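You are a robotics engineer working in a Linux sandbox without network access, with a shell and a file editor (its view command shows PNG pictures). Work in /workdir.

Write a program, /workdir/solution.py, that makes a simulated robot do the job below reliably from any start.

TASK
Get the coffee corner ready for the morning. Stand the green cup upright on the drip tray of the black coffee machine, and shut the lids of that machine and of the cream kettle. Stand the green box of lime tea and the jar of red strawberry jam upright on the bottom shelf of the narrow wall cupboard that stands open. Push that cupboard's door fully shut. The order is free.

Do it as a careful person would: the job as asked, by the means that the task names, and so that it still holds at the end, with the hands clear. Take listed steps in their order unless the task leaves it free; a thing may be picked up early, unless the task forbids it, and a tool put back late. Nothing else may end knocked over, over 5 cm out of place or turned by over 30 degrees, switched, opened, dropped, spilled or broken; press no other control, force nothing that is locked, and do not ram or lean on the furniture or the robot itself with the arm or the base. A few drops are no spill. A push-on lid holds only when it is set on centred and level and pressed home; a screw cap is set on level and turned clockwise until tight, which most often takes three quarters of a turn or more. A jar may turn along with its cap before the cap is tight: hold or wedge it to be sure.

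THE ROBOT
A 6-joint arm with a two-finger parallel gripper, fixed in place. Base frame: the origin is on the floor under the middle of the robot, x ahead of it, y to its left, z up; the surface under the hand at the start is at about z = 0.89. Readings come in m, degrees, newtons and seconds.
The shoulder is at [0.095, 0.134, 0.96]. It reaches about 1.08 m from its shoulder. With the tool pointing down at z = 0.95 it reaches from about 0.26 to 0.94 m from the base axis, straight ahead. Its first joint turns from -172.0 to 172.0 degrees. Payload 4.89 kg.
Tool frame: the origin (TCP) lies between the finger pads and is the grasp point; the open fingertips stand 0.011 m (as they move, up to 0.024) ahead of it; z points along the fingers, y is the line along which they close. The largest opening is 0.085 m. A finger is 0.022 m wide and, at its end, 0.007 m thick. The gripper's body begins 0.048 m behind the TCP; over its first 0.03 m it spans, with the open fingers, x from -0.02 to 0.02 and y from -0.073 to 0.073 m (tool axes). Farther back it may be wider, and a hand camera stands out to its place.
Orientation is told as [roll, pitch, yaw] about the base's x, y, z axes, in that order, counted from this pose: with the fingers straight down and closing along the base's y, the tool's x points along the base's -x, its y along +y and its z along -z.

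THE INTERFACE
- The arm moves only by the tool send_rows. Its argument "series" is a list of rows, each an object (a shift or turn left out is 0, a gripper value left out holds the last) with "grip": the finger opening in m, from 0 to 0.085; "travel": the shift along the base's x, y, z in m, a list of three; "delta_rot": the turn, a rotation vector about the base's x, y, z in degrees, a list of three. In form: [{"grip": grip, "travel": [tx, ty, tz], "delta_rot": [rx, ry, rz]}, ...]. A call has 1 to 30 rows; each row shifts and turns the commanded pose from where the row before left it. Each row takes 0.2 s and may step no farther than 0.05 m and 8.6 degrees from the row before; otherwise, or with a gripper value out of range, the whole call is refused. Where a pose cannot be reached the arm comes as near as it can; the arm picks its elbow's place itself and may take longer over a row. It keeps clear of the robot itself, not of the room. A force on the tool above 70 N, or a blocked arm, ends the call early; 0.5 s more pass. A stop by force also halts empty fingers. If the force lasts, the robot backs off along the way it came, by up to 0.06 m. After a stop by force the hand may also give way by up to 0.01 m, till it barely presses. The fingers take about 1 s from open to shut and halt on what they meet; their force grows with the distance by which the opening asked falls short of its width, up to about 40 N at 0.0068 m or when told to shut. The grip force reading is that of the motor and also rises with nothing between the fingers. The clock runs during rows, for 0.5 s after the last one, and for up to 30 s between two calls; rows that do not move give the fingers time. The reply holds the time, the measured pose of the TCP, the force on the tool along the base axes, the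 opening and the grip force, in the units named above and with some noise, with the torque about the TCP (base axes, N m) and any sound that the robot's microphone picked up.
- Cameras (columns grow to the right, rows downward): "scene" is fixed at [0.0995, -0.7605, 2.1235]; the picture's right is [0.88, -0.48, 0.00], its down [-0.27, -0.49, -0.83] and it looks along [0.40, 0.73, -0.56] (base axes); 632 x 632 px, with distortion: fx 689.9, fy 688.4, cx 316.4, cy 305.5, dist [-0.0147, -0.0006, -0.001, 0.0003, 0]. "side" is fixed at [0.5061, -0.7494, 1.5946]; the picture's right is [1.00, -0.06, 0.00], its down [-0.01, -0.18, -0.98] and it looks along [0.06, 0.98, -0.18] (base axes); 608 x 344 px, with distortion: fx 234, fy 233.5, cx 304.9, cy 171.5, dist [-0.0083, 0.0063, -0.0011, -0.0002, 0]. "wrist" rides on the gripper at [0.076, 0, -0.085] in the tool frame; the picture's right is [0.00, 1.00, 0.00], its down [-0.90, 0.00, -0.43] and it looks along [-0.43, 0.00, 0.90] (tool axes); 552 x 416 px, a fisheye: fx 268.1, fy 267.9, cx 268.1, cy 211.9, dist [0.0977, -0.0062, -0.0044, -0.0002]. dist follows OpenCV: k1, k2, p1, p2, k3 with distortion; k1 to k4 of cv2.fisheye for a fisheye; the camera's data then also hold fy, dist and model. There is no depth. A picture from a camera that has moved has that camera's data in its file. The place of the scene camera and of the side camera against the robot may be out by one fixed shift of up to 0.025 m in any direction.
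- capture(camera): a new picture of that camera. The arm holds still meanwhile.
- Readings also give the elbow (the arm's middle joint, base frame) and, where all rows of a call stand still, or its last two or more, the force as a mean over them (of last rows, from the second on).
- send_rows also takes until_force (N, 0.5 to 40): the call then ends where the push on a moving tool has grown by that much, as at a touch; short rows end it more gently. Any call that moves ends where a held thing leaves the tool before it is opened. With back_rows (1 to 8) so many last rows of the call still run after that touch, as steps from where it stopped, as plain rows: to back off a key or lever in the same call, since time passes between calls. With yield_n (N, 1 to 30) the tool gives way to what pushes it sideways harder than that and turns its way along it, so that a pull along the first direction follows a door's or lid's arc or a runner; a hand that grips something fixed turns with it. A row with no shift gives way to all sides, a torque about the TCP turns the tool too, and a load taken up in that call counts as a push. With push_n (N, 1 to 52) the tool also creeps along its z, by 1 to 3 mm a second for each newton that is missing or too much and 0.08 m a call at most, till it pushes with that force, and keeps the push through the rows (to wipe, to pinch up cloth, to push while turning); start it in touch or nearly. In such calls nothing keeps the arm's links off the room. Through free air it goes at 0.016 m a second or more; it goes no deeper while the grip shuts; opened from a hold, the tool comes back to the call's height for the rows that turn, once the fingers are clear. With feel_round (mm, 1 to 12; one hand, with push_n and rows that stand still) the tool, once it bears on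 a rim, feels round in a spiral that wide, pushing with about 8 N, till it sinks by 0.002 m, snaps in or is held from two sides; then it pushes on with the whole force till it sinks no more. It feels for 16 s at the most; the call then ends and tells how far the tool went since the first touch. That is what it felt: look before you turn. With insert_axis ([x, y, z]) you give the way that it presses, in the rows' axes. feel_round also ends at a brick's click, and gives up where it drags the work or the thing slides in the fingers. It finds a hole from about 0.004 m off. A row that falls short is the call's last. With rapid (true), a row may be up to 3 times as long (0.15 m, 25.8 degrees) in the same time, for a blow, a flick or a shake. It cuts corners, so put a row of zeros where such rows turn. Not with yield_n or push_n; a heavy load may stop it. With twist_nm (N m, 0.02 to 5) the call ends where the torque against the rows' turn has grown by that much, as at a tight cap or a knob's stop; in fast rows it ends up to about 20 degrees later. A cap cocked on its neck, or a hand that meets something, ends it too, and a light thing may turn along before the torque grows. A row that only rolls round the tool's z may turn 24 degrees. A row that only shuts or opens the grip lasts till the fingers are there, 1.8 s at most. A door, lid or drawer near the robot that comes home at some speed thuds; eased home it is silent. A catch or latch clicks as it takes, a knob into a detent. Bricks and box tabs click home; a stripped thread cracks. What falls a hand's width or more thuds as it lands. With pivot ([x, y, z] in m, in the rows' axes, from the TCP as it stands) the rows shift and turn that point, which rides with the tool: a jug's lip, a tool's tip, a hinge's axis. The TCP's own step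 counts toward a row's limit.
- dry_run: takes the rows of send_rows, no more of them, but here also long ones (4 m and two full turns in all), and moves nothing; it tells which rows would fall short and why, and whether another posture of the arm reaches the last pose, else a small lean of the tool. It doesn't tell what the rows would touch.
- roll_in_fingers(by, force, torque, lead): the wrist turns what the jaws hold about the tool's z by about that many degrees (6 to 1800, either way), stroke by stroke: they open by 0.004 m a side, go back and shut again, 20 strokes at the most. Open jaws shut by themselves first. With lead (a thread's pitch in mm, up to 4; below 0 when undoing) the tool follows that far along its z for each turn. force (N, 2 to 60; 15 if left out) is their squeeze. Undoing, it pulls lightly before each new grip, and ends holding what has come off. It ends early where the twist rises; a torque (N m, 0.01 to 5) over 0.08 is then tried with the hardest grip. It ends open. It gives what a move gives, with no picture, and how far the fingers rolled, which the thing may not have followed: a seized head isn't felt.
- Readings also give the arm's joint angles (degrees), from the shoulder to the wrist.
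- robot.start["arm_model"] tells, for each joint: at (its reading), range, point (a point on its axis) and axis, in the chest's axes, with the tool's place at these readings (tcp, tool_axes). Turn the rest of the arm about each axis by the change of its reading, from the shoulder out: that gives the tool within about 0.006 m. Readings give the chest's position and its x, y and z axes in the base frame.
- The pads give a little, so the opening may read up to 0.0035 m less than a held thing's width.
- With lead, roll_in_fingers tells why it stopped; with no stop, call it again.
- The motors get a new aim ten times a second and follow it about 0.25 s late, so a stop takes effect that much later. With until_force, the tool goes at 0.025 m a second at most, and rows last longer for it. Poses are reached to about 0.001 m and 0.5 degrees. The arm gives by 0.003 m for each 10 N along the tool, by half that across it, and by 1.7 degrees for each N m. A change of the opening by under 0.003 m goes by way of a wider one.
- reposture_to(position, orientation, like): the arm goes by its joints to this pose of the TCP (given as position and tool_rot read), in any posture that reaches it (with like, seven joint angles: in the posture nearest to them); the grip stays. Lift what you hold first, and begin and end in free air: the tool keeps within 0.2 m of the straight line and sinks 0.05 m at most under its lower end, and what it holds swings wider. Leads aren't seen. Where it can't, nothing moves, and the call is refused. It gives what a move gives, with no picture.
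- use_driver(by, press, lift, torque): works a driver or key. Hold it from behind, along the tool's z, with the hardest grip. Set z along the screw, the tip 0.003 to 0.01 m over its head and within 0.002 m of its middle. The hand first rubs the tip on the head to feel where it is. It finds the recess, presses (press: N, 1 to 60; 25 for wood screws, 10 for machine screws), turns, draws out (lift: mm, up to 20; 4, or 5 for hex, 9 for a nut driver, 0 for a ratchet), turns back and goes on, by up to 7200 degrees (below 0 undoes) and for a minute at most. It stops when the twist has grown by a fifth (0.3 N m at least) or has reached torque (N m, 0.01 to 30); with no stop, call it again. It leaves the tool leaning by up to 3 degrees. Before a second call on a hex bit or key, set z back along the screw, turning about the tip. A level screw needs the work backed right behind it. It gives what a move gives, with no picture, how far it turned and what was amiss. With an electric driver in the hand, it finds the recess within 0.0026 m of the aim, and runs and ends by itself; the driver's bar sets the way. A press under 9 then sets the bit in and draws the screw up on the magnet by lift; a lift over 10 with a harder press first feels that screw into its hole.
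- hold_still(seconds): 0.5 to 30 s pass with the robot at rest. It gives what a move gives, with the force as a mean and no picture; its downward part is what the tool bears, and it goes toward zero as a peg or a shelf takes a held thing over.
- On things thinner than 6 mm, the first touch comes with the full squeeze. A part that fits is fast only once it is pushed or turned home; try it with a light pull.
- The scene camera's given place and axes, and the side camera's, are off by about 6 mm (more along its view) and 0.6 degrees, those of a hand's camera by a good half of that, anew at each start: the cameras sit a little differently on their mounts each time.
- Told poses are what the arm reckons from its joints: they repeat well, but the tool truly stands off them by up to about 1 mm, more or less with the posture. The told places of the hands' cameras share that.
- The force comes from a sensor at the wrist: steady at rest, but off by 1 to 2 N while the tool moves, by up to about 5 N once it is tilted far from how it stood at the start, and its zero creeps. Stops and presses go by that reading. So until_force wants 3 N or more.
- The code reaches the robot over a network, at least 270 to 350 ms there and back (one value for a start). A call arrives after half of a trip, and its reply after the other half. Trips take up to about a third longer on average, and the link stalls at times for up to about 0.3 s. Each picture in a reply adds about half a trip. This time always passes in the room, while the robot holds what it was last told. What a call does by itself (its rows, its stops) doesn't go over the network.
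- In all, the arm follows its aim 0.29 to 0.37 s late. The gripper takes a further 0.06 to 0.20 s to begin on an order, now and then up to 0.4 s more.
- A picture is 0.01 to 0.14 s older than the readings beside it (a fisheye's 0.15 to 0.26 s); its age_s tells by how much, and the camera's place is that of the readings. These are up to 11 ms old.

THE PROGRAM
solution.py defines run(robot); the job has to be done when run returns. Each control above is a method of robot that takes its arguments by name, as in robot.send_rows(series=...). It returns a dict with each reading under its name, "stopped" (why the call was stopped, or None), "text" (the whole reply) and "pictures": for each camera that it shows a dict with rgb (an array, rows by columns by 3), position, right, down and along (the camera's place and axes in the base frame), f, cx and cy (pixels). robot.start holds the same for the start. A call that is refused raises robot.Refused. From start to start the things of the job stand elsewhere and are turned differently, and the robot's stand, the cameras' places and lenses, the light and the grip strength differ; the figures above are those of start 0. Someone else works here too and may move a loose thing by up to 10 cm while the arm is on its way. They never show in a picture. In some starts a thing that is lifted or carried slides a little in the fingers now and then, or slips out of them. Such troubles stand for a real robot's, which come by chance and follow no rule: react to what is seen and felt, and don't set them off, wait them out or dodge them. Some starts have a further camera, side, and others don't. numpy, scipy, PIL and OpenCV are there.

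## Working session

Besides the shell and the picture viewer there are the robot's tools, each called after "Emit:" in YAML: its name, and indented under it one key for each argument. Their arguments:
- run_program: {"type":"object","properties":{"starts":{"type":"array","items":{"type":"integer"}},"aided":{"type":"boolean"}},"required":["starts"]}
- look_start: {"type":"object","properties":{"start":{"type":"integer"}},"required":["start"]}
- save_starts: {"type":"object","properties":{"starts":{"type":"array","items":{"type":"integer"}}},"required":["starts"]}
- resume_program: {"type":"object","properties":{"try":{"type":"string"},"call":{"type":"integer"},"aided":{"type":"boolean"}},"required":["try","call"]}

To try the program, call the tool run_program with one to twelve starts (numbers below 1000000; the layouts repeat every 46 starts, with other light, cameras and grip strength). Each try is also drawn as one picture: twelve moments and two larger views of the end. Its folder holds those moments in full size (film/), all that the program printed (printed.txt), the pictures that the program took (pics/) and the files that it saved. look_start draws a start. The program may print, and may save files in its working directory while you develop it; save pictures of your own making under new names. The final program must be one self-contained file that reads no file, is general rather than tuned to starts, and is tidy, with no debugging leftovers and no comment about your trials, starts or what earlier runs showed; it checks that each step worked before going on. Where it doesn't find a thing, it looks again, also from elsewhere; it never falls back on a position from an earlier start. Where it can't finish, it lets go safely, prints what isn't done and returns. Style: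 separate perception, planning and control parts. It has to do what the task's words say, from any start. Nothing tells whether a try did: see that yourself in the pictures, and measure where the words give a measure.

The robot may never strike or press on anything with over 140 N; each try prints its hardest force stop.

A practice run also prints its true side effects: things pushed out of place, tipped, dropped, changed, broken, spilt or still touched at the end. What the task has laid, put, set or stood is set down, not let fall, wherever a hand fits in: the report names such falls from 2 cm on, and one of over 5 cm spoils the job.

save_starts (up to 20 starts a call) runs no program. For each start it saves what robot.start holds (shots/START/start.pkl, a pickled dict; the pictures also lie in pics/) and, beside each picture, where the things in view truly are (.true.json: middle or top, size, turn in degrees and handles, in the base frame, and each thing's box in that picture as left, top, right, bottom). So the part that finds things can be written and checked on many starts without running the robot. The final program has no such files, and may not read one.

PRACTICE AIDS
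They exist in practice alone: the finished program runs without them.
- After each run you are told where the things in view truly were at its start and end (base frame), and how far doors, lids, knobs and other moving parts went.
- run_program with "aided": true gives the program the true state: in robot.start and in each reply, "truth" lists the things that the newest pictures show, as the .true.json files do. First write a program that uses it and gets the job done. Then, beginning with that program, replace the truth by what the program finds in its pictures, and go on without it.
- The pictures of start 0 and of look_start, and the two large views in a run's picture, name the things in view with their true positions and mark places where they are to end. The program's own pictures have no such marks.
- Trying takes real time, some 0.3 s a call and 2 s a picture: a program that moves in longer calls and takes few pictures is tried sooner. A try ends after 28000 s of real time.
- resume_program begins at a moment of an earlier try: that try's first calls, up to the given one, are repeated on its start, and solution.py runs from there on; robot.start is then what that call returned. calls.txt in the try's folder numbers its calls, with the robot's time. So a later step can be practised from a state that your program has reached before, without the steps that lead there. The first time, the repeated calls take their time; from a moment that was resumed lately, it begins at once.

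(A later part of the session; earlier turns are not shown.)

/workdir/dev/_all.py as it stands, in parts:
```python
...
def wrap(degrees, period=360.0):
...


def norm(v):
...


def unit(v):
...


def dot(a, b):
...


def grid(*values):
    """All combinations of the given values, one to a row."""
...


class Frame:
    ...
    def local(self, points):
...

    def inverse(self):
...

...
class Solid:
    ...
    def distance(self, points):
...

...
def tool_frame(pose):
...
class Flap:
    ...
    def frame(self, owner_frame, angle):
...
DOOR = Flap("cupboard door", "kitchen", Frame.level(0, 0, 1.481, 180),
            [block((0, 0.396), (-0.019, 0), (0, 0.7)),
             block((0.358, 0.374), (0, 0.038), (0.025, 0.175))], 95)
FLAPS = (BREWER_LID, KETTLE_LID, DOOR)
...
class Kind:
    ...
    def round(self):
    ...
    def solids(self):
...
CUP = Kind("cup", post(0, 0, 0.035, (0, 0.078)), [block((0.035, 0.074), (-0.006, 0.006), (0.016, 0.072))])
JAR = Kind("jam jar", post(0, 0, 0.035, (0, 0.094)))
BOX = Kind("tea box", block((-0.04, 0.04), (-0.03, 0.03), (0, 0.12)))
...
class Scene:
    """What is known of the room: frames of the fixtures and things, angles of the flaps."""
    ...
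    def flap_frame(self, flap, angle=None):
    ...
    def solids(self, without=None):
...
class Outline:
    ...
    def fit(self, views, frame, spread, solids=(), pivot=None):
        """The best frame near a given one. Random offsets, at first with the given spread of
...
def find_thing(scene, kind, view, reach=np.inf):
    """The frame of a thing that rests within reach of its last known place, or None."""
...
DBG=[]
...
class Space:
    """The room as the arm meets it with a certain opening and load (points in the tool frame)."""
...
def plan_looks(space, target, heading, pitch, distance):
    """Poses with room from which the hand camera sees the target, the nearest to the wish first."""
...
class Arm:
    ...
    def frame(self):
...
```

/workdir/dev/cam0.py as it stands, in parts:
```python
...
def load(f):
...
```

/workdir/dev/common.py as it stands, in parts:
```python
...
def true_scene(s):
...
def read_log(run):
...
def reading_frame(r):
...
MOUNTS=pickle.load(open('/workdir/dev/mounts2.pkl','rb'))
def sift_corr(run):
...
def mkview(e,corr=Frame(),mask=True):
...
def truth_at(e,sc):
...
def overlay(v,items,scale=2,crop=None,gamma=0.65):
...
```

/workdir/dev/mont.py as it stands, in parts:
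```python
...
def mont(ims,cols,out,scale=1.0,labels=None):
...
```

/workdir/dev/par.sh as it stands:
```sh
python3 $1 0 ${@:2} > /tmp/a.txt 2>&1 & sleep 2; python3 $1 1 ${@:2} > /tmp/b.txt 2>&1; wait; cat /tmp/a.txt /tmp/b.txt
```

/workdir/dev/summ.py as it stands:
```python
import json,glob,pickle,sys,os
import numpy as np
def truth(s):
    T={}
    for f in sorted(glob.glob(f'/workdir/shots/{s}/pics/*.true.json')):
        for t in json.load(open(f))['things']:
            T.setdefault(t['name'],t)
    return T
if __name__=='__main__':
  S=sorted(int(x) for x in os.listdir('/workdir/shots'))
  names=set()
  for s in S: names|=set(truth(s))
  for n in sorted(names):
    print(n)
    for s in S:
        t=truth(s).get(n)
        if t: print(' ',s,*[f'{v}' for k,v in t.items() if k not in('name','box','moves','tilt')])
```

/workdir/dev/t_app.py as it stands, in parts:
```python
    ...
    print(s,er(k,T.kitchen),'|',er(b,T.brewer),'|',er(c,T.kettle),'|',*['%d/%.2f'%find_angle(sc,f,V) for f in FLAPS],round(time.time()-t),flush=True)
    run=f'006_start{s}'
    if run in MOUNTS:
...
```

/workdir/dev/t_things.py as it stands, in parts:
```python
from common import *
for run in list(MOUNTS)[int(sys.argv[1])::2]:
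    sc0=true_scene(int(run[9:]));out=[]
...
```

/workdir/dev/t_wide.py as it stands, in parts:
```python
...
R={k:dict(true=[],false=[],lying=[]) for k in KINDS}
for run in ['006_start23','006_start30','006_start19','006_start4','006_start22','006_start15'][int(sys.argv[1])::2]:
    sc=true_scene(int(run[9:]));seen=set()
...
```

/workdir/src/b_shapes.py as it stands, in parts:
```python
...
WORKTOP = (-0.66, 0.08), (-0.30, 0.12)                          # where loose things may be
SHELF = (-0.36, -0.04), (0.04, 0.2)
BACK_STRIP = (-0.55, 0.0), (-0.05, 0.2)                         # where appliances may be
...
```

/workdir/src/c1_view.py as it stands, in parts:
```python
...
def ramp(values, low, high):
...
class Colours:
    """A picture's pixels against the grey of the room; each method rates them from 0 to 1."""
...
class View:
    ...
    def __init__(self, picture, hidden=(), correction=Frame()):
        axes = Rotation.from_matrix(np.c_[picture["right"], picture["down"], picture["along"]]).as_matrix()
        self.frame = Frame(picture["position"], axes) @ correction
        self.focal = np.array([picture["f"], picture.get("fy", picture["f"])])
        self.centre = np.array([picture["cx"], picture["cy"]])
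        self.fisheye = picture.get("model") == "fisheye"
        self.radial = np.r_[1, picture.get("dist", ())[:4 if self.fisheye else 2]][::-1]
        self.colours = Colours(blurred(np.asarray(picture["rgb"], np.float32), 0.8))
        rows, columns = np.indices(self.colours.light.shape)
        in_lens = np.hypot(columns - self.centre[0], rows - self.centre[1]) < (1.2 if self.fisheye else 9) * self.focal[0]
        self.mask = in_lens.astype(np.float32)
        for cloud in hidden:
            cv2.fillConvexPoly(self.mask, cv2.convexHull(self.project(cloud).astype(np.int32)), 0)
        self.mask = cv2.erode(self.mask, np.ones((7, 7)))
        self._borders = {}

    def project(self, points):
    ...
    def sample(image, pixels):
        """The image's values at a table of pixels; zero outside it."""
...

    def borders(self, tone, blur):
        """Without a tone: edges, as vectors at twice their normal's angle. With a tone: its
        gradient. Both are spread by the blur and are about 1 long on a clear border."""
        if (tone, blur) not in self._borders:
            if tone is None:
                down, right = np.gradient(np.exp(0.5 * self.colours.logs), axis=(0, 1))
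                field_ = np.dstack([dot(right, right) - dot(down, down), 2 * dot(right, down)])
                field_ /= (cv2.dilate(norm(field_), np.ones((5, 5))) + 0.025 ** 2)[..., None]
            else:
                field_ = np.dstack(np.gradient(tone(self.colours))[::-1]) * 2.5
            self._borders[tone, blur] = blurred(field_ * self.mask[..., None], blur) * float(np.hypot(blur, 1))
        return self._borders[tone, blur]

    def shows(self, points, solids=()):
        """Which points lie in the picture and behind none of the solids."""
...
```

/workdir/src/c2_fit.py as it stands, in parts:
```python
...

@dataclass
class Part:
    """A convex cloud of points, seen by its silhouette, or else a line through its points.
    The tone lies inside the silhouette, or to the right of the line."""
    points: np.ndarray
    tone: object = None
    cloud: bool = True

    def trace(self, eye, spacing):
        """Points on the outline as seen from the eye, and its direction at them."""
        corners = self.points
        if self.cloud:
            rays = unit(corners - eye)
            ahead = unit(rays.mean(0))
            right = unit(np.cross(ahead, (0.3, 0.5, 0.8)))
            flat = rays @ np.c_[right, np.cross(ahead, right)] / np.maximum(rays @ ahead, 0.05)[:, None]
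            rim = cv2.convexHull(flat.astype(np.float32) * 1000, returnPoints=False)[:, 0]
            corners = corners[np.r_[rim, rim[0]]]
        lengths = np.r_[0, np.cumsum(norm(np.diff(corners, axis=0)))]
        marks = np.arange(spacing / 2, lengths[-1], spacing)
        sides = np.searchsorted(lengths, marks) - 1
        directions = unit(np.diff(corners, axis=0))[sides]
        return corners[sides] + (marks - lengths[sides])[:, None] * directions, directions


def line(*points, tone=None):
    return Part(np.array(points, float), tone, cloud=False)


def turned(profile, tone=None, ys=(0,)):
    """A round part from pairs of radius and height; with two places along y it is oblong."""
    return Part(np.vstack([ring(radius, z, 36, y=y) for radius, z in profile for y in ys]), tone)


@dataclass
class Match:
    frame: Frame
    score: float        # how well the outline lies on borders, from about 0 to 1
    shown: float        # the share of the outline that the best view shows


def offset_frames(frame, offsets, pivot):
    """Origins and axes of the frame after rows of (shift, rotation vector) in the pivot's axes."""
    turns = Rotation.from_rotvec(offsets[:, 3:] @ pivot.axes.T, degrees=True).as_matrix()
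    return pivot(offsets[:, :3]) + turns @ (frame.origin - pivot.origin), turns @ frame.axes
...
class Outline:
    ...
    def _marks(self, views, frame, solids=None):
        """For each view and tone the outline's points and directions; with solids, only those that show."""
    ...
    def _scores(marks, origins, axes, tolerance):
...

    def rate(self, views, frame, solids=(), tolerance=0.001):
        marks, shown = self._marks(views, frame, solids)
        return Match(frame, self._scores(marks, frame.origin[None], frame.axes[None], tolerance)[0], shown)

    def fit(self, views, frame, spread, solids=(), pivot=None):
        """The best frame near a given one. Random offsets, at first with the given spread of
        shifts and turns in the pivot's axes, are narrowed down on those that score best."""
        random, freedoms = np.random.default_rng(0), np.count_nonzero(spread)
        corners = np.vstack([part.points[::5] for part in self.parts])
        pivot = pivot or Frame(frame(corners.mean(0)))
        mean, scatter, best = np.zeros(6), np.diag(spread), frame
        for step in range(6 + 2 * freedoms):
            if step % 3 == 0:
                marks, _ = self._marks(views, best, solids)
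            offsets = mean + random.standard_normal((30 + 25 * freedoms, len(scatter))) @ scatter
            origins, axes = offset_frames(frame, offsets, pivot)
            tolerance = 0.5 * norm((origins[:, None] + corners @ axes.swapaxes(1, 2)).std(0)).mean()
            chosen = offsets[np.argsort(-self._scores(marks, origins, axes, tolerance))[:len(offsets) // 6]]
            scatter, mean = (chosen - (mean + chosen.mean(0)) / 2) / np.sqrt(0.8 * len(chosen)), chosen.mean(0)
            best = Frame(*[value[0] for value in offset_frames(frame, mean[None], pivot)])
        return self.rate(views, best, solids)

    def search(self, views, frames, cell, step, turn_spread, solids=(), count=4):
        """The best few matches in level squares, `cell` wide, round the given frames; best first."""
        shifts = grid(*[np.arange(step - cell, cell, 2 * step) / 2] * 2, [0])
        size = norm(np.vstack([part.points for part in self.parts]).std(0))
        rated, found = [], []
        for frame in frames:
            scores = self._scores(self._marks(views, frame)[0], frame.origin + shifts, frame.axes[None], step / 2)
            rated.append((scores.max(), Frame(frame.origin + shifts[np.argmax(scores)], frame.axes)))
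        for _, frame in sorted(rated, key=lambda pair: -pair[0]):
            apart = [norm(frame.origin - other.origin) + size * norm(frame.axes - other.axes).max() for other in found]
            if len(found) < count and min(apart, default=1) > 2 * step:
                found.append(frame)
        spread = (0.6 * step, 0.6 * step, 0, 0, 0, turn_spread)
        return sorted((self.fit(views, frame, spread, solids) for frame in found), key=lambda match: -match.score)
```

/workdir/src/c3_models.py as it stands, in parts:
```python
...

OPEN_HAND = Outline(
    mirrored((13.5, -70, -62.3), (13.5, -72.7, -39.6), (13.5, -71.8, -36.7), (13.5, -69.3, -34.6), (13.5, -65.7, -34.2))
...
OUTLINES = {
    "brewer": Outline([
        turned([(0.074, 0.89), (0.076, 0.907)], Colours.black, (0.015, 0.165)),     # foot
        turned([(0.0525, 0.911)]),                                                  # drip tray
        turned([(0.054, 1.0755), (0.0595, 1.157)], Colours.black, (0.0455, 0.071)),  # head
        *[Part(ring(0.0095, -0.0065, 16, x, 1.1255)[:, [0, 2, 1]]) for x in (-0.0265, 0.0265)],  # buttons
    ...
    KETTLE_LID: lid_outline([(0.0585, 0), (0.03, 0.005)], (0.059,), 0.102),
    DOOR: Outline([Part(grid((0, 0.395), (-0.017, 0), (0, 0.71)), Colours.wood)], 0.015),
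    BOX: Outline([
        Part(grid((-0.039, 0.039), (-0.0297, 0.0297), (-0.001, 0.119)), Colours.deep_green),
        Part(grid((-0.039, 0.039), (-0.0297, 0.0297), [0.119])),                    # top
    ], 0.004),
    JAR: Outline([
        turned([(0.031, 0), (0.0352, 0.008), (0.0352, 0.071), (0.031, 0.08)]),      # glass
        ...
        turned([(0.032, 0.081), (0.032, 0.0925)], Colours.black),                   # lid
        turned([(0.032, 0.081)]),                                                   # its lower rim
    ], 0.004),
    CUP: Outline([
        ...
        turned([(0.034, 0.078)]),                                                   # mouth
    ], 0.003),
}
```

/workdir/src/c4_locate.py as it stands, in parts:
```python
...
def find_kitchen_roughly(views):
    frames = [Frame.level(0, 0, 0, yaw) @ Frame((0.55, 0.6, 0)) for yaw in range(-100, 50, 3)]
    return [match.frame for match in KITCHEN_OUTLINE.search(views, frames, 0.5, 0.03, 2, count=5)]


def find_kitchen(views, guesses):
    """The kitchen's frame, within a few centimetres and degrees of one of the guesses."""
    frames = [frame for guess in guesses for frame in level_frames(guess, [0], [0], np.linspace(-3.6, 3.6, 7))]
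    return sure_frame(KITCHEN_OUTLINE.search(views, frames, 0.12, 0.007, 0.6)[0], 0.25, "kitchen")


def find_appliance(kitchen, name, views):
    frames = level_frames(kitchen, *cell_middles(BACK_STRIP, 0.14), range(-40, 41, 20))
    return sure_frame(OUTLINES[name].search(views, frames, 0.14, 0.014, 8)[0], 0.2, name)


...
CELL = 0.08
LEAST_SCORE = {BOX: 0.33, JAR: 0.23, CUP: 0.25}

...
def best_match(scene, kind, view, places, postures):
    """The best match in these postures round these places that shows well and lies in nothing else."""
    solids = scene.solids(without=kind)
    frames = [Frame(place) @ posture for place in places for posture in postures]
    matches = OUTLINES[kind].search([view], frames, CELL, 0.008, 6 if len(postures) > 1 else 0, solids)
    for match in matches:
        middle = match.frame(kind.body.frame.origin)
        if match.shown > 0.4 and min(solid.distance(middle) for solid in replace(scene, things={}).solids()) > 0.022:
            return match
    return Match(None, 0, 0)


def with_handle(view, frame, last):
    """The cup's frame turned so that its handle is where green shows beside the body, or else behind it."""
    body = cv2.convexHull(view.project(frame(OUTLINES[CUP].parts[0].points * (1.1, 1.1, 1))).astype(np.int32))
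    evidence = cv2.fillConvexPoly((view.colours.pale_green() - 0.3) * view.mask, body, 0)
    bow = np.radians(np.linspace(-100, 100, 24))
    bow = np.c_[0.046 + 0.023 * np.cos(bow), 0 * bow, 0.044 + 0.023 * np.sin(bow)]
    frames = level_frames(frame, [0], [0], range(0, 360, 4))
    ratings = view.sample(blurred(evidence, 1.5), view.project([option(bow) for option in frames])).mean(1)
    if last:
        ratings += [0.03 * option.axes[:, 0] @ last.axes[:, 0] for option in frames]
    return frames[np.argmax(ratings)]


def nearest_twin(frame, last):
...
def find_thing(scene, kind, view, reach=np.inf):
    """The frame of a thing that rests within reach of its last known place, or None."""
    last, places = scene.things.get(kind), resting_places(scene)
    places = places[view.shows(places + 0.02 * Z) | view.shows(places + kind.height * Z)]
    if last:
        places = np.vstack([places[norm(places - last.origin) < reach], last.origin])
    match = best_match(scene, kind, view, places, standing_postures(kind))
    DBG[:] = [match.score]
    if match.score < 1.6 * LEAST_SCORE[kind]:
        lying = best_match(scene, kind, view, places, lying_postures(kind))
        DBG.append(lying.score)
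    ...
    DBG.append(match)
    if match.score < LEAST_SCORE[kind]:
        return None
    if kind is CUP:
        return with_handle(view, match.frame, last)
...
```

View /workdir/view/m.png

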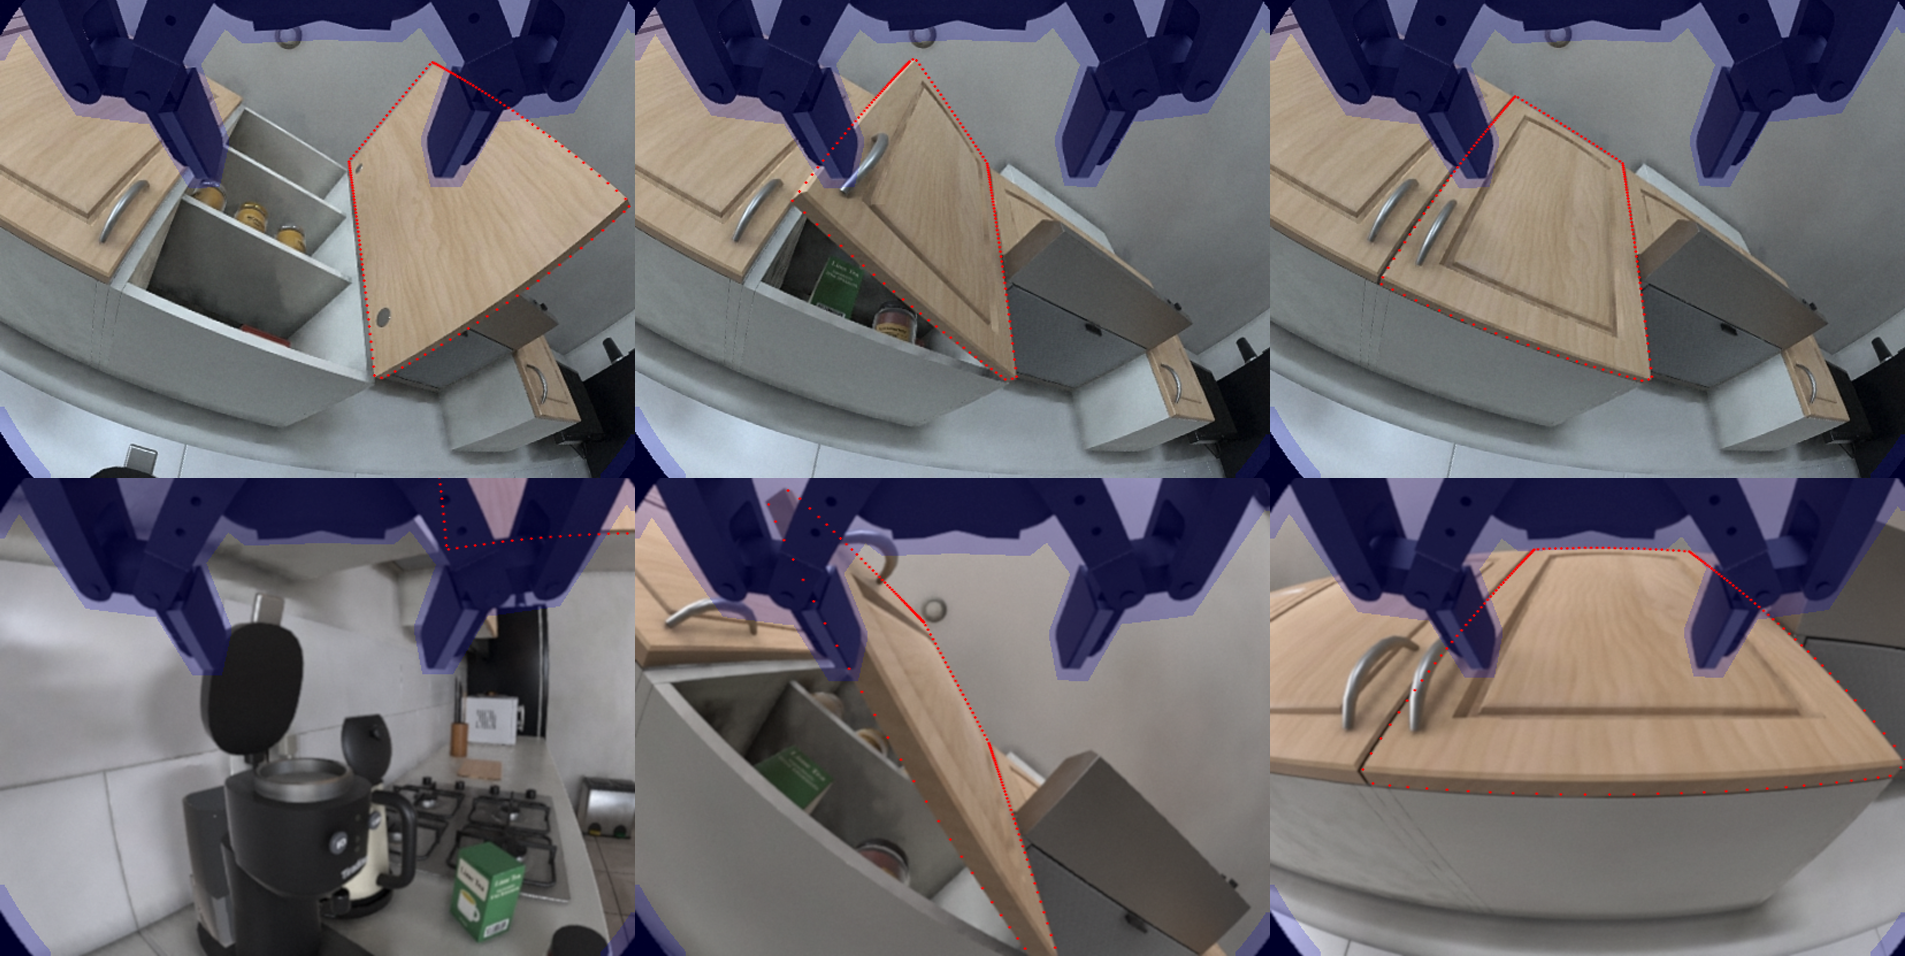

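```bash
cd /workdir; python3 - <<'E'
s=open('src/c2_fit.py').read()
a=s.index('@dataclass\nclass Outline');b=s.index('    def rate(')
s=s[:a]+'''@dataclass
class Marks:
    """Points of an outline to be looked for in a view, and its direction at them."""
    view: View
    tone: object
    points: np.ndarray
    directions: np.ndarray

    def on_border(self, origins, axes, tolerance):
        """For each placement, how well each point lies on a border that runs its way."""
        view, turned_axes = self.view, axes.swapaxes(1, 2)
        points = origins[:, None] + self.points @ turned_axes
        pixels = view.project(points)
        x, y = np.moveaxis(unit(view.project(points + 1e-4 * self.directions @ turned_axes) - pixels), -1, 0)
        reach = tolerance * view.focal[0] / np.median(norm(points[len(points) // 2] - view.frame.origin))
        blur = 2.0 ** np.clip(np.round(np.log2(reach + 0.1)), 0, 3)
        edges = dot(view.sample(view.borders(None, blur), pixels), np.stack([y * y - x * x, -2 * x * y], -1))
        edges = np.clip(edges, -0.5, 1)
        if self.tone is None:
            return edges
        return 0.4 * edges + 0.6 * dot(view.sample(view.borders(self.tone, blur), pixels), np.stack([-y, x], -1))


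@dataclass
class Outline:
    """What a thing looks like, and the means to find its frame in views. The skin is a cloud of
    points on its flanks; those that face the camera must show its tone."""
    parts: list
    spacing: float
    skin: Part = None

    def _scorer(self, views, frame, solids=None):
        """A function that scores placements near the frame, and the share of the outline that counts:
        with solids, only what they leave in sight."""
        marks, flanks, shown = [], [], 0.0
        for view in views:
            eye = frame.local(view.frame.origin)
            traces = [part.trace(eye, self.spacing) for part in self.parts]
            points, directions = map(np.vstack, zip(*traces))
            tones = np.repeat([part.tone for part in self.parts], [len(trace[0]) for trace in traces])
            keep = np.ones(len(points), bool) if solids is None else view.shows(frame(points), solids)
            shown = max(shown, keep.mean())
            for tone in dict.fromkeys(tones[keep]):
                marks.append(Marks(view, tone, points[keep & (tones == tone)], directions[keep & (tones == tone)]))
            if self.skin:
                flanks.append((view, self.skin.points[unit(self.skin.points[:, :2]) @ unit(eye[:2]) > 0.7]))

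        def scores(origins, axes, tolerance):
            total = sum((group.on_border(origins, axes, tolerance).sum(1) for group in marks), np.zeros(len(origins)))
            for view, points in flanks:
                pixels = view.project(origins[:, None] + points @ axes.swapaxes(1, 2))
                total *= 0.2 + 0.8 * ramp(view.sample(view.tone(self.skin.tone), pixels).mean(1), 0.05, 0.4)
            return total / max(sum(len(group.points) for group in marks), 1)

        return scores, shown

'''+s[b:]
s=s.replace('''        marks, shown = self._marks(views, frame, solids)
        return Match(frame, self._scores(marks, frame.origin[None]''','''        scores, shown = self._scorer(views, frame, solids)
        return Match(frame, scores(frame.origin[None]''')
s=s.replace("marks, _ = self._marks(views, best, solids)","scores, _ = self._scorer(views, best, solids)").replace("-self._scores(marks, origins","-scores(origins")
s=s.replace("self._scores(self._marks(views, frame)[0], frame.origin","self._scorer(views, frame)[0](frame.origin")
open('src/c2_fit.py','w').write(s)
s=open('src/c1_view.py').read()
s=s.replace("self._borders = {}","self._tones, self._borders = {}, {}").replace("np.gradient(tone(self.colours))","np.gradient(self.tone(tone))")
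s=s.replace("    def borders(","""    def tone(self, tone):
        if tone not in self._tones:
            self._tones[tone] = tone(self.colours)
        return self._tones[tone]

    def borders(""")
open('src/c1_view.py','w').write(s)
s=open('src/c3_models.py').read()
s=s.replace("# top\n    ], 0.004),","# top\n    ], 0.004, skin(0.028, 0.115, Colours.deep_green)),").replace("# its lower rim\n    ], 0.004),","# its lower rim\n    ], 0.004, skin(0.03, 0.062, Colours.jam)),").replace("# mouth\n    ], 0.003),","# mouth\n    ], 0.003, skin(0.034, 0.07, Colours.pale_green)),")
s=s.replace("OPEN_HAND = Outline(",'''def skin(radius, top, tone):
    return turned([(radius, z) for z in np.linspace(0.012, top, 5)], tone)


OPEN_HAND = Outline(''')
s=s.replace("    DOOR: Outline([Part(grid((0, 0.395), (-0.017, 0), (0, 0.71)), Colours.wood)], 0.015),","""    DOOR: Outline([
        Part(grid((0, 0.395), (-0.018, 0), (0, 0.71)), Colours.wood),
        Part(grid((0, 0.395), (-0.018, 0), [0])),                                   # underside
        line((0.06, -0.003, 0.06), (0.335, -0.003, 0.06), (0.335, -0.003, 0.3)),    # panel
    ], 0.015),""")
open('src/c3_models.py','w').write(s)
s=open('dev/tune.py').read()
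s=s.replace(" 'box':"," 'panel':(DOOR,[62,333,-3,62],lambda a,b,y,z:[line((a,y,.3),(a,y,z),(b,y,z),(b,y,.3))]),\n 'box':")
open('dev/tune.py','w').write(s)
E
cat >> dev/common.py <<'E'
_P=pickle.load(open('/workdir/shots/0/start.pkl','rb'))
_FV=mkview(dict(pic=_P['pictures']['wrist'],cam='wrist',reading=_P));_FC=reading_frame(_P).inverse()@_FV.frame
def fake_view(pose):
    import copy;v=copy.copy(_FV);v.frame=tool_frame(pose)@_FC;return v
E
cat > dev/t_looks.py <<'E'
from common import *
W=eval(sys.argv[2]);uns=int(sys.argv[1])
top=np.vstack([grid(np.arange(-.57,0,.05),np.arange(-.27,-.04,.05),(0.9,0.98))])
for tg,h,p,d in W:
    R=[]
    for s in (0,1,4,5,8,9,13,14,21,23,27,30):
        sc=true_scene(s);K=sc.kitchen;sp=Space(Scene(K).solids() if uns==1 else replace(sc,angles={DOOR:22}).solids() if uns==2 else sc.solids())
        P=plan_looks(sp,K(tg),K.yaw+h,p,d)
        if not len(P): print('none',s);continue
        v=fake_view(P[0]);e=np.linspace(0,.395,20)[:,None]*X
        R.append([*K.local(v.frame.origin),wrap(P[0,3]-K.yaw),P[0,4],v.shows(K(top)).mean()]+[v.shows(sc.flap_frame(DOOR,a)(e)).mean() for a in(0,22,90)]+[OUTLINES[f].rate([v],sc.flap_frame(f)).shown for f in FLAPS[:2]]+[v.shows(K(grid((-.33,-.25,-.17,-.11),[.09],(1.5,1.6)))).mean()])
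    R=np.array(R);print(tg,h,p,d,'\n  ',R.min(0).round(2),'\n  ',R.max(0).round(2))
E
TAG=door python3 dev/tune.py 4,23,30 panel door
echo "cam xyz, heading, pitch, worktop, door0,22,90, blid, klid, shelf"
python3 dev/t_looks.py 1 "[((-0.3,-0.14,0.9),100,55,0.38),((-0.3,-0.13,0.89),80,80,0.37),((-0.2,0.08,1.06),90,35,0.42),((-0.25,0.08,1.1),35,30,0.38),((-0.14,-0.05,1.5),65,-25,0.40),((-0.2,-0.05,1.42),90,-10,0.34),((-0.2,-0.05,1.42),40,-15,0.34)]"
python3 dev/t_looks.py 2 "[((-0.2,-0.05,1.42),90,-10,0.34),((-0.2,-0.05,1.42),110,-15,0.34),((-0.2,-0.05,1.42),40,-15,0.34)]"
python3 dev/t_looks.py 0 "[((-0.22,0.09,1.53),80,20,0.3),((-0.3,-0.14,0.9),20,55,0.38),((-0.35,-0.14,0.9),150,60,0.34)]"
```

```text
panel 18 [62, 333, -3, 62] -> [77.8, 327.5, -1.5, 65.5] 0.273 0.468
door 18 [396, -18, 0.1, 0.1, 715] -> [395.0, -17.0, -1.9, -1.4, 697.5] 0.273 0.322
cam xyz, heading, pitch, worktop, door0,22,90, blid, klid, shelf
(-0.3, -0.14, 0.9) 100 55 0.38 
   [ -0.26  -0.39   1.18 100.    55.     0.99   0.     0.     0.     0.41   0.12   0.  ] 
   [ -0.26  -0.39   1.18 100.    55.     0.99   0.     0.     0.     0.41   0.12   0.  ]
(-0.3, -0.13, 0.89) 80 80 0.37 
   [-0.32 -0.24  1.24 80.   80.    0.98  0.    0.    0.    0.    0.    0.  ] 
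   [-0.3  -0.24  1.24 90.   80.    1.    0.    0.    0.    0.    0.08  0.  ]
(-0.2, 0.08, 1.06) 90 35 0.42 
   [-0.2  -0.29  1.25 90.   35.    0.14  0.    0.    0.    0.89  1.    0.  ] 
   [-0.2  -0.29  1.25 90.   35.    0.14  0.    0.    0.    0.89  1.    0.  ]
(-0.25, 0.08, 1.1) 35 30 0.38 
   [-0.57 -0.12  1.24 25.   30.    0.35  0.35  0.2   0.1   0.92  1.    0.12] 
   [-0.54 -0.07  1.24 35.   30.    0.42  0.4   0.35  0.25  0.92  1.    0.12]
(-0.14, -0.05, 1.5) 65 -25 0.4 
   [ -0.35  -0.32   1.25  45.   -35.     0.     1.     0.85   0.9    0.     0.     1.  ] 
   [ -0.27  -0.26   1.3   65.   -25.     0.     1.     1.     1.     0.15   0.     1.  ]
(-0.2, -0.05, 1.42) 90 -10 0.34 
   [ -0.3   -0.32   1.28  70.   -20.     0.     1.     0.85   0.65   0.19   0.     1.  ] 
   [ -0.24  -0.27   1.33  80.   -10.     0.     1.     1.     0.8    0.48   0.     1.  ]
(-0.2, -0.05, 1.42) 40 -15 0.34 
   [ -0.44  -0.25   1.23  40.   -25.     0.     1.     1.     0.95   0.45   0.     1.  ] 
   [ -0.41  -0.23   1.3   40.   -15.     0.     1.     1.     1.     0.53   0.     1.  ]
(-0.2, -0.05, 1.42) 90 -10 0.34 
   [ -0.3   -0.32   1.28  70.   -20.     0.     1.     0.85   0.65   0.19   0.     1.  ] 
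   [ -0.24  -0.27   1.33  80.   -10.     0.     1.     1.     0.8    0.48   0.     1.  ]
(-0.2, -0.05, 1.42) 110 -15 0.34 
   [ -0.24  -0.28   1.32  80.   -15.     0.     1.     1.     0.6    0.29   0.     1.  ] 
   [ -0.24  -0.28   1.32  80.   -15.     0.     1.     1.     0.6    0.29   0.     1.  ]
(-0.2, -0.05, 1.42) 40 -15 0.34 
   [ -0.44  -0.25   1.23  40.   -25.     0.     1.     1.     0.95   0.45   0.     1.  ] 
   [ -0.41  -0.23   1.3   40.   -15.     0.     1.     1.     1.     0.53   0.     1.  ]
(-0.22, 0.09, 1.53) 80 20 0.3 
   [-0.27 -0.2   1.59 80.   20.    0.    1.    0.5   0.2   0.    0.    1.  ] 
   [-0.27 -0.2   1.59 80.   20.    0.    1.    0.5   0.2   0.    0.    1.  ]
(-0.3, -0.14, 0.9) 20 55 0.38 
   [-0.56 -0.27  1.15  0.   55.    0.79  0.    0.    0.    0.    0.    0.  ] 
   [-0.52 -0.14  1.18 30.   55.    0.86  0.    0.    0.    0.19  1.    0.  ]
(-0.35, -0.14, 0.9) 150 60 0.34 
   [ -0.17  -0.25   1.17 150.    60.     0.7    0.     0.     0.     0.05   0.     0.  ] 
   [ -0.17  -0.25   1.17 150.    60.     0.7    0.     0.     0.     0.05   0.     0.  ]
```

```bash
cd /workdir; python3 - <<'E'
s=open('src/c4_locate.py').read()
s=s.replace('''    places = places[view.shows(places + 0.02 * Z) | view.shows(places + kind.height * Z)]
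    if last:
        places = np.vstack([places[norm(places - last.origin) < reach], last.origin])
''','''    if last:
        places = np.vstack([places[norm(places - last.origin) < reach], last.origin])
    inside = grid(*[np.linspace(-CELL, CELL, 7) / 2] * 2, (0.02, 0.05))
    places = places[view.sample(view.tone(OUTLINES[kind].skin.tone), view.project(places[:, None] + inside)).mean(1) > 0.02]
''')
open('src/c4_locate.py','w').write(s)
E
time bash dev/par.sh dev/t_wide.py
```

```text
006_start23 survey0 jam jar WRONG [0 0] shown 1.00/0.00 None [-0.193 -0.213  0.89 ]
006_start23 survey1 tea box WRONG [0.29 0.49] shown 0.48/0.59 [ 0.023 -0.093  0.92 ] [-0.078 -0.089  0.89 ]
006_start23 survey2 jam jar ok [0.08 0.08] shown 0.38/0.46 [-0.177 -0.217  0.89 ] [-0.193 -0.213  0.89 ]
006_start23 pre jam jar cup WRONG [0.7] shown 1.00/0.81 [-0.652 -0.002  0.89 ] [-0.538 -0.098  0.89 ]
006_start19 survey2 cup WRONG [0.29 0.33] shown 0.00/0.42 [-0.056 -0.233  0.89 ] [-0.439 -0.152  0.89 ]
006_start19 placed tea box tea box WRONG [0.34 0.58] shown 1.00/1.00 [-0.058  0.092  1.537] [-0.146  0.096  1.497]
006_start22 placed tea box jam jar WRONG [0.25 0.14] shown 0.00/1.00 [-0.177  0.202  1.497] [-0.054 -0.274  0.89 ]
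tea box true [0.48, 0.52, 0.52, 0.53, 0.54, 0.56, 0.57, 0.59, 0.61, 0.63] false [0.0, 0.0, 0.0, 0.0, 0.0, 0.11, 0.49, 0.58] lying [0.0, 0.0, 0.19, 0.32, 0.36, 0.36, 0.49, 0.58]
jam jar true [0.08, 0.27, 0.32, 0.37, 0.37, 0.41, 0.44, 0.46, 0.47, 0.49] false [0.0, 0.0, 0.0, 0.01, 0.05, 0.12, 0.16, 0.25] lying [0.07, 0.08, 0.14, 0.16, 0.19, 0.25, 0.27, 0.31]
cup true [0.34, 0.4, 0.41, 0.44, 0.45, 0.46, 0.54, 0.57, 0.58] false [0.0, 0.0, 0.0, 0.0, 0.03, 0.1, 0.29, 0.7] lying [0.0, 0.0, 0.0, 0.02, 0.08, 0.21, 0.33, 0.34]
006_start30 survey0 jam jar WRONG [0 0] shown 0.65/0.00 None [-0.394 -0.255  0.89 ]
006_start4 placed tea box cup WRONG [0.37 0.18] shown 0.00/0.49 [-0.134 -0.136  0.89 ] [-0.302  0.023  0.912]
006_start15 survey1 tea box WRONG [0.15 0.45] shown 0.62/0.48 [ 0.04  -0.007  0.92 ] [-0.062 -0.082  0.89 ]
006_start15 placed tea box jam jar WRONG [0.22 0.29] shown 0.00/1.00 [-0.326  0.191  1.532] [-0.018 -0.232  0.89 ]
tea box true [0.47, 0.48, 0.51, 0.52, 0.53, 0.55, 0.58, 0.59, 0.6, 0.61] false [0.0, 0.0, 0.0, 0.0, 0.0, 0.0, 0.1, 0.45] lying [0.0, 0.0, 0.1, 0.32, 0.43, 0.45, 0.47, 0.48]
jam jar true [0.29, 0.33, 0.34, 0.36, 0.4, 0.42, 0.44, 0.45, 0.55, 0.59] false [0.0, 0.0, 0.02, 0.06, 0.13, 0.17, 0.17, 0.29] lying [0.17, 0.19, 0.2, 0.23, 0.25, 0.26, 0.29, 0.31]
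cup true [0.31, 0.37, 0.38, 0.38, 0.46, 0.46, 0.46, 0.53, 0.54, 0.59] false [0.0, 0.0, 0.0, 0.03, 0.03, 0.06, 0.11, 0.37] lying [0.04, 0.08, 0.09, 0.09, 0.1, 0.17, 0.18, 0.19]
real	1m13.564s
user	2m22.999s
sys	0m0.416s
```

```bash
cd /workdir; sed -i 's/line((0.06, -0.003, 0.06), (0.335, -0.003, 0.06), (0.335, -0.003, 0.3)),    # panel/Part(grid((0.077, 0.328), [-0.002], (0.066, 0.64))),                        # panel/' src/c3_models.py
cat > dev/t_a.py <<'E'
from common import *
ims=[]
for s,tag,k in ((23,'pre jam jar',CUP),(19,'placed tea box',BOX),(4,'placed tea box',CUP),(23,'survey1',BOX),(19,'survey2',CUP),(15,'placed tea box',JAR)):
    run=f'006_start{s}';sc=true_scene(s)
    for e in read_log(run):
        sc=truth_at(e,sc)
        if e['tag']==tag:break
    v=mkview(e,sift_corr(run));s2=replace(sc,things={a:b for a,b in sc.things.items() if a is not k})
    find_thing(s2,k,v);print(DBG[:-1],OUTLINES[k].fit([v],sc.things[k],(.002,.002,0,0,0,1),s2.solids()))
    ims.append(overlay(v,[(OUTLINES[k],DBG[-1].frame),(OUTLINES[k],sc.things[k])],1.2))
mont(ims,3,'view/m.png')
E
python3 dev/t_a.py
```

```text
[np.float64(0.6972636204966589)] Match(frame=<_all.Frame object at 0x7f1758d3fad0>, score=np.float64(0.6590919069768836), shown=np.float64(1.0))
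[np.float64(0.3367770516689316), np.float64(0.584159524726226)] Match(frame=<_all.Frame object at 0x7f1758d3ef30>, score=np.float64(0.6264684112749194), shown=np.float64(1.0))
[np.float64(0.37250905900361303), np.float64(0.17690223014276663)] Match(frame=<_all.Frame object at 0x7f1758d3e210>, score=np.float64(0.0), shown=0.0)
[np.float64(0.2948363013914692), np.float64(0.48551786620767956)] Match(frame=<_all.Frame object at 0x7f1758cef110>, score=np.float64(0.15888396033311222), shown=np.float64(0.48484848484848486))
[np.float64(0.2861177258846244), np.float64(0.3346714457979109)] Match(frame=<_all.Frame object at 0x7f1758d3eb10>, score=np.float64(0.0), shown=0.0)
[np.float64(0.22145532230103535), np.float64(0.290020656855576)] Match(frame=<_all.Frame object at 0x7f1758cefe30>, score=np.float64(0.0), shown=0.0)
```

View /workdir/view/m.png

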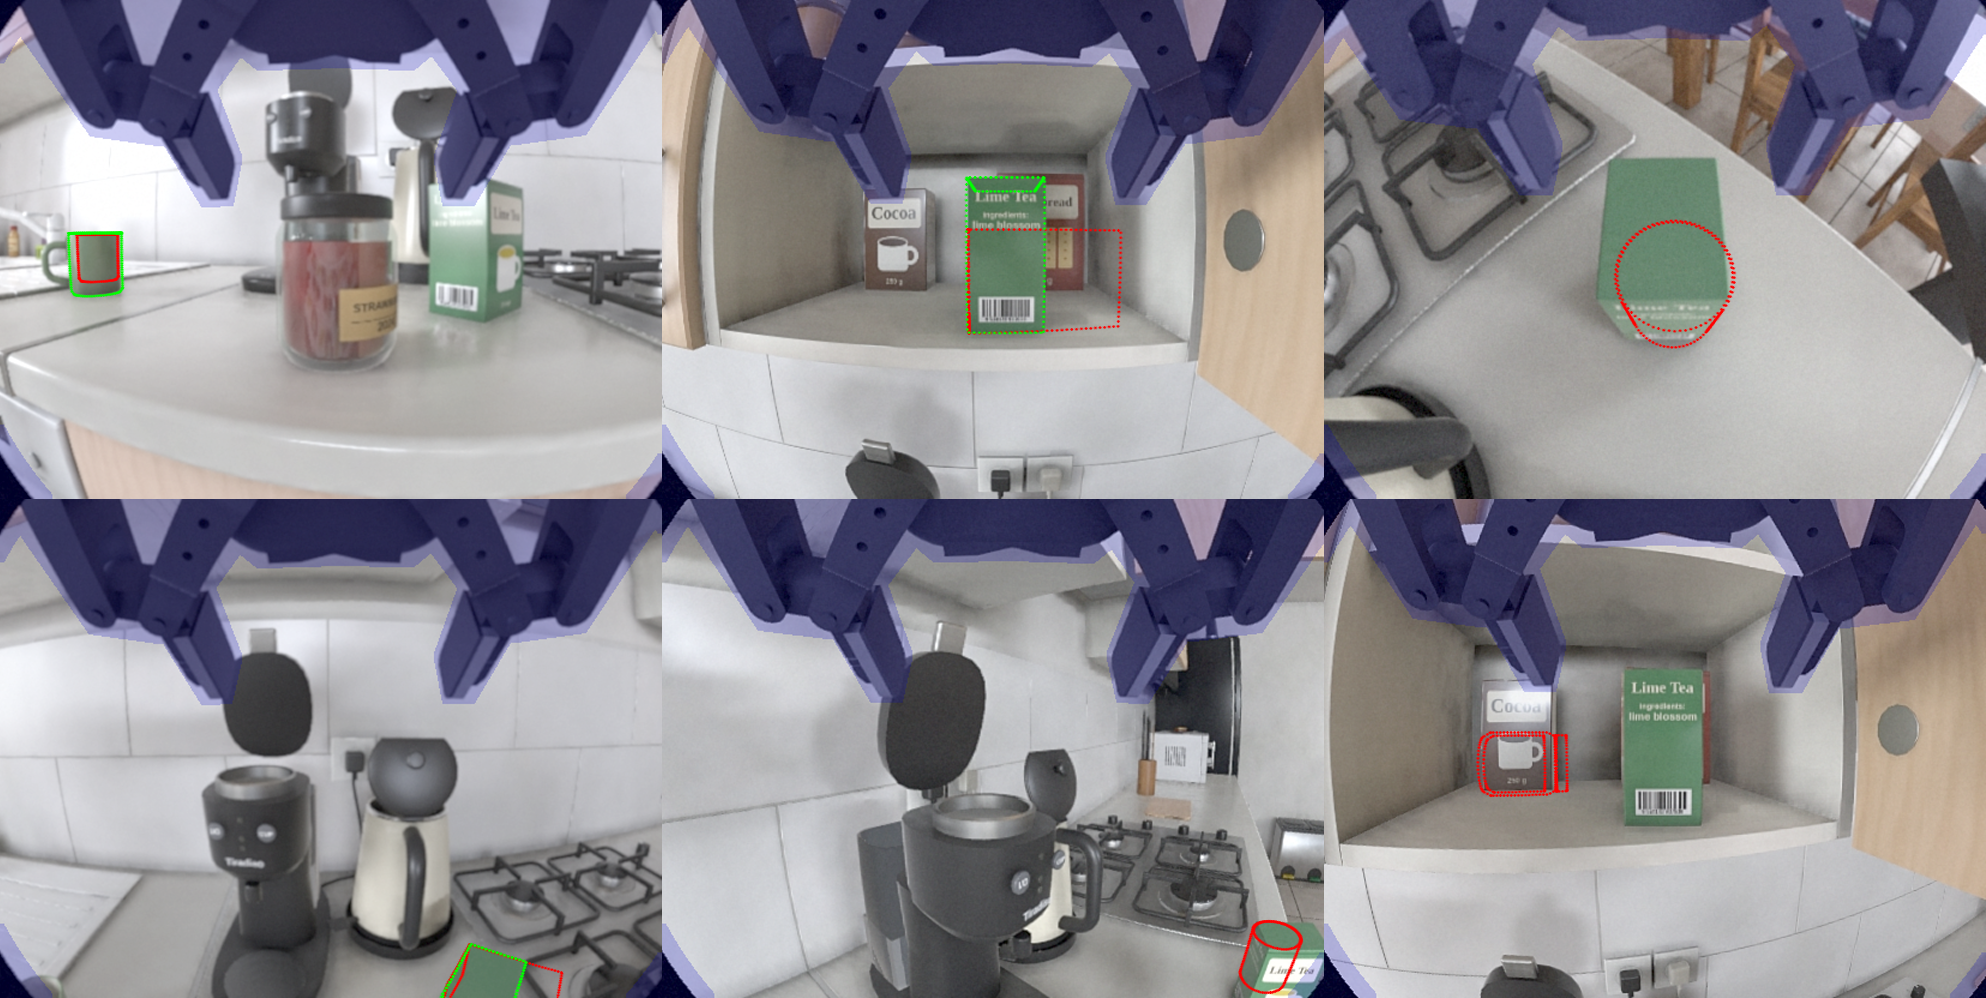

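```bash
cd /workdir; python3 - <<'E'
s=open('src/c2_fit.py').read()
s=s.replace('''    def search(self, views, frames, cell, step, turn_spread, solids=(), count=4):
        """The best few matches in level squares, `cell` wide, round the given frames; best first."""
        shifts = grid(*[np.arange(step - cell, cell, 2 * step) / 2] * 2, [0])
''','''    def search(self, views, frames, shifts, turn_spread, solids=(), count=4):
        """The best few matches, best first, among the frames moved by each of a grid of level shifts."""
        step = norm(shifts[1] - shifts[0])
''')
s=s.replace('''@dataclass
class Marks:''','''def square(width, step, axes=np.eye(3)):
    """Shifts that cover a level square."""
    return grid(*[np.arange(step - width, width, 2 * step) / 2] * 2, [0]) @ axes.T


@dataclass
class Marks:''')
s=s.replace('''best view shows
''','''best view shows

    @property
    def merit(self):
        return self.score * self.shown ** 0.7
''')
open('src/c2_fit.py','w').write(s)
s=open('src/c4_locate.py').read()
s=s.replace("0.5, 0.03, 2, count","square(0.5, 0.03), 2, count").replace("0.12, 0.007, 0.6","square(0.12, 0.007), 0.6").replace("frames, 0.14, 0.014, 8","frames, square(0.14, 0.014, kitchen.axes), 8")
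a=s.index("    matches = OUTLINES[kind].search([view]");b=s.index("def with_handle")
s=s[:a]+'''    shifts = square(CELL, 0.008, scene.kitchen.axes)
    matches = OUTLINES[kind].search([view], frames, shifts, 6 if len(postures) > 1 else 0, solids)
    matches = [match for match in matches if match.shown > 0.55
               and min(solid.distance(match.frame(kind.body.frame.origin)) for solid in solids) > 0.022]
    return max(matches, key=lambda match: match.merit, default=Match(None, 0, 0))


'''+s[b:]
a=s.index("    DBG[:]");b=s.index("        return None\n    if kind is CUP")
s=s[:a]+s[a:b].replace('.score','.merit').replace("1.2 * max(match.merit, LEAST_SCORE[kind])","1.25 * max(match.merit, LEAST_SCORE[kind])")+s[b:]
s=s.replace("LEAST_SCORE = {BOX: 0.33, JAR: 0.23, CUP: 0.25}","LEAST_SCORE = {BOX: 0.33, JAR: 0.24, CUP: 0.25}").replace("LEAST_SCORE","LEAST_MERIT")
open('src/c4_locate.py','w').write(s)
s=open('src/b_shapes.py').read().replace("SHELF = (-0.36, -0.04), (0.04, 0.2)","SHELF = (-0.36, -0.04), (0.05, 0.13)");open('src/b_shapes.py','w').write(s)
s=open('dev/t_wide.py').read().replace('m.score','m.merit').replace('LEAST_SCORE','LEAST_MERIT').replace("['006_start23','006_start30','006_start19','006_start4','006_start22','006_start15']","list(MOUNTS)");open('dev/t_wide.py','w').write(s)
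E
time bash dev/par.sh dev/t_wide.py
```

```text
006_start10 survey0 jam jar WRONG [0. 0.] shown 1.00/0.00 None [-0.298 -0.211  0.89 ]
006_start10 pre jam jar tea box WRONG [0.   0.51] shown 0.41/0.69 [ 0.033 -0.149  0.93 ] [-0.069 -0.18   0.89 ]
006_start15 survey1 tea box ok [0.16 0.21] shown 0.62/0.69 [-0.06 -0.07  0.89] [-0.062 -0.082  0.89 ]
006_start19 survey0 jam jar ok [0.27 0.07] shown 1.00/1.00 [-0.267 -0.108  0.89 ] [-0.269 -0.113  0.89 ]
006_start19 survey2 tea box ok [0.34 0.29] shown 0.60/0.62 [-0.121 -0.234  0.89 ] [-0.119 -0.235  0.89 ]
006_start19 placed tea box tea box WRONG [0.34 0.48] shown 1.00/1.00 [-0.145  0.057  1.537] [-0.146  0.096  1.497]
006_start23 survey0 jam jar WRONG [0. 0.] shown 1.00/0.00 None [-0.193 -0.213  0.89 ]
006_start4 end1 cup WRONG [0.38 0.33] shown 1.00/0.89 [-0.297  0.002  0.912] [-0.302  0.023  0.912]
006_start7 pre jam jar tea box WRONG [0.17 0.  ] shown 0.74/0.59 [-0.143 -0.207  0.89 ] [-0.145 -0.18   0.89 ]
tea box true [0.16, 0.34, 0.4, 0.4, 0.42, 0.46, 0.47, 0.48, 0.51, 0.52] false [0.0, 0.0, 0.0, 0.08, 0.17, 0.23, 0.48, 0.51] lying [0.37, 0.41, 0.48, 0.48, 0.48, 0.48, 0.51, 0.52]
jam jar true [0.27, 0.29, 0.32, 0.33, 0.34, 0.36, 0.36, 0.41, 0.42, 0.44] false [0.02, 0.04, 0.08, 0.1, 0.11, 0.13, 0.14, 0.18] lying [0.19, 0.2, 0.22, 0.24, 0.24, 0.27, 0.29, 0.29]
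cup true [0.34, 0.37, 0.38, 0.39, 0.4, 0.4, 0.44, 0.45, 0.46, 0.46] false [0.0, 0.0, 0.0, 0.01, 0.02, 0.03, 0.06, 0.38] lying [0.03, 0.08, 0.09, 0.17, 0.2, 0.26, 0.33, 0.34]
006_start13 survey0 jam jar WRONG [0. 0.] shown 1.00/0.00 None [-0.298 -0.232  0.89 ]
006_start13 pre jam jar cup WRONG [0.38 0.57] shown 0.63/0.91 [-0.646 -0.059  0.925] [-0.546 -0.053  0.89 ]
006_start13 placed jam jar tea box WRONG [0.49 0.32] shown 0.80/0.75 [-0.122  0.1    1.497] [-0.144  0.095  1.497]
006_start18 survey0 jam jar WRONG [0. 0.] shown 1.00/0.00 None [-0.345 -0.202  0.89 ]
006_start18 placed jam jar tea box ok [0.28 0.4 ] shown 0.70/0.75 [-0.152  0.09   1.497] [-0.146  0.095  1.497]
006_start22 placed jam jar tea box ok [0.32 0.31] shown 0.46/0.69 [-0.156  0.087  1.497] [-0.146  0.095  1.497]
006_start30 survey0 jam jar WRONG [0. 0.] shown 0.65/0.00 None [-0.394 -0.255  0.89 ]
006_start30 pre jam jar cup WRONG [0.33 0.46] shown 0.62/1.00 [-0.592 -0.175  0.925] [-0.499 -0.19   0.89 ]
006_start5 pre tea box jam jar WRONG [0.16 0.33] shown 0.48/0.79 [-0.309  0.005  0.947] [-0.223 -0.174  0.89 ]
006_start8 survey1 tea box WRONG [0.   0.16] shown 0.62/0.00 None [-0.03  -0.078  0.89 ]
006_start8 pre tea box jam jar WRONG [0.27 0.  ] shown 0.50/0.66 [-0.425 -0.049  0.89 ] [-0.202 -0.179  0.89 ]
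006_start8 pre cup jam jar ok [0.22 0.23] shown 0.63/0.62 [-0.2   -0.179  0.89 ] [-0.202 -0.179  0.89 ]
006_start8 placed cup jam jar ok [0.22 0.13] shown 0.65/0.65 [-0.201 -0.18   0.89 ] [-0.202 -0.179  0.89 ]
tea box true [0.28, 0.32, 0.47, 0.48, 0.5, 0.52, 0.53, 0.55, 0.56, 0.57] false [0.0, 0.0, 0.0, 0.02, 0.1, 0.1, 0.16, 0.49] lying [0.23, 0.29, 0.31, 0.32, 0.33, 0.4, 0.47, 0.51]
jam jar true [0.22, 0.22, 0.32, 0.33, 0.35, 0.37, 0.4, 0.44, 0.46, 0.46] false [0.1, 0.11, 0.12, 0.15, 0.15, 0.2, 0.27, 0.33] lying [0.18, 0.19, 0.21, 0.22, 0.23, 0.23, 0.31, 0.33]
cup true [0.31, 0.38, 0.41, 0.41, 0.44, 0.45, 0.46, 0.52, 0.53, 0.56] false [0.0, 0.0, 0.0, 0.03, 0.03, 0.06, 0.46, 0.57] lying [0.0, 0.0, 0.06, 0.17, 0.22, 0.33, 0.46, 0.57]
real	2m48.365s
user	5m5.831s
sys	0m0.608s
```

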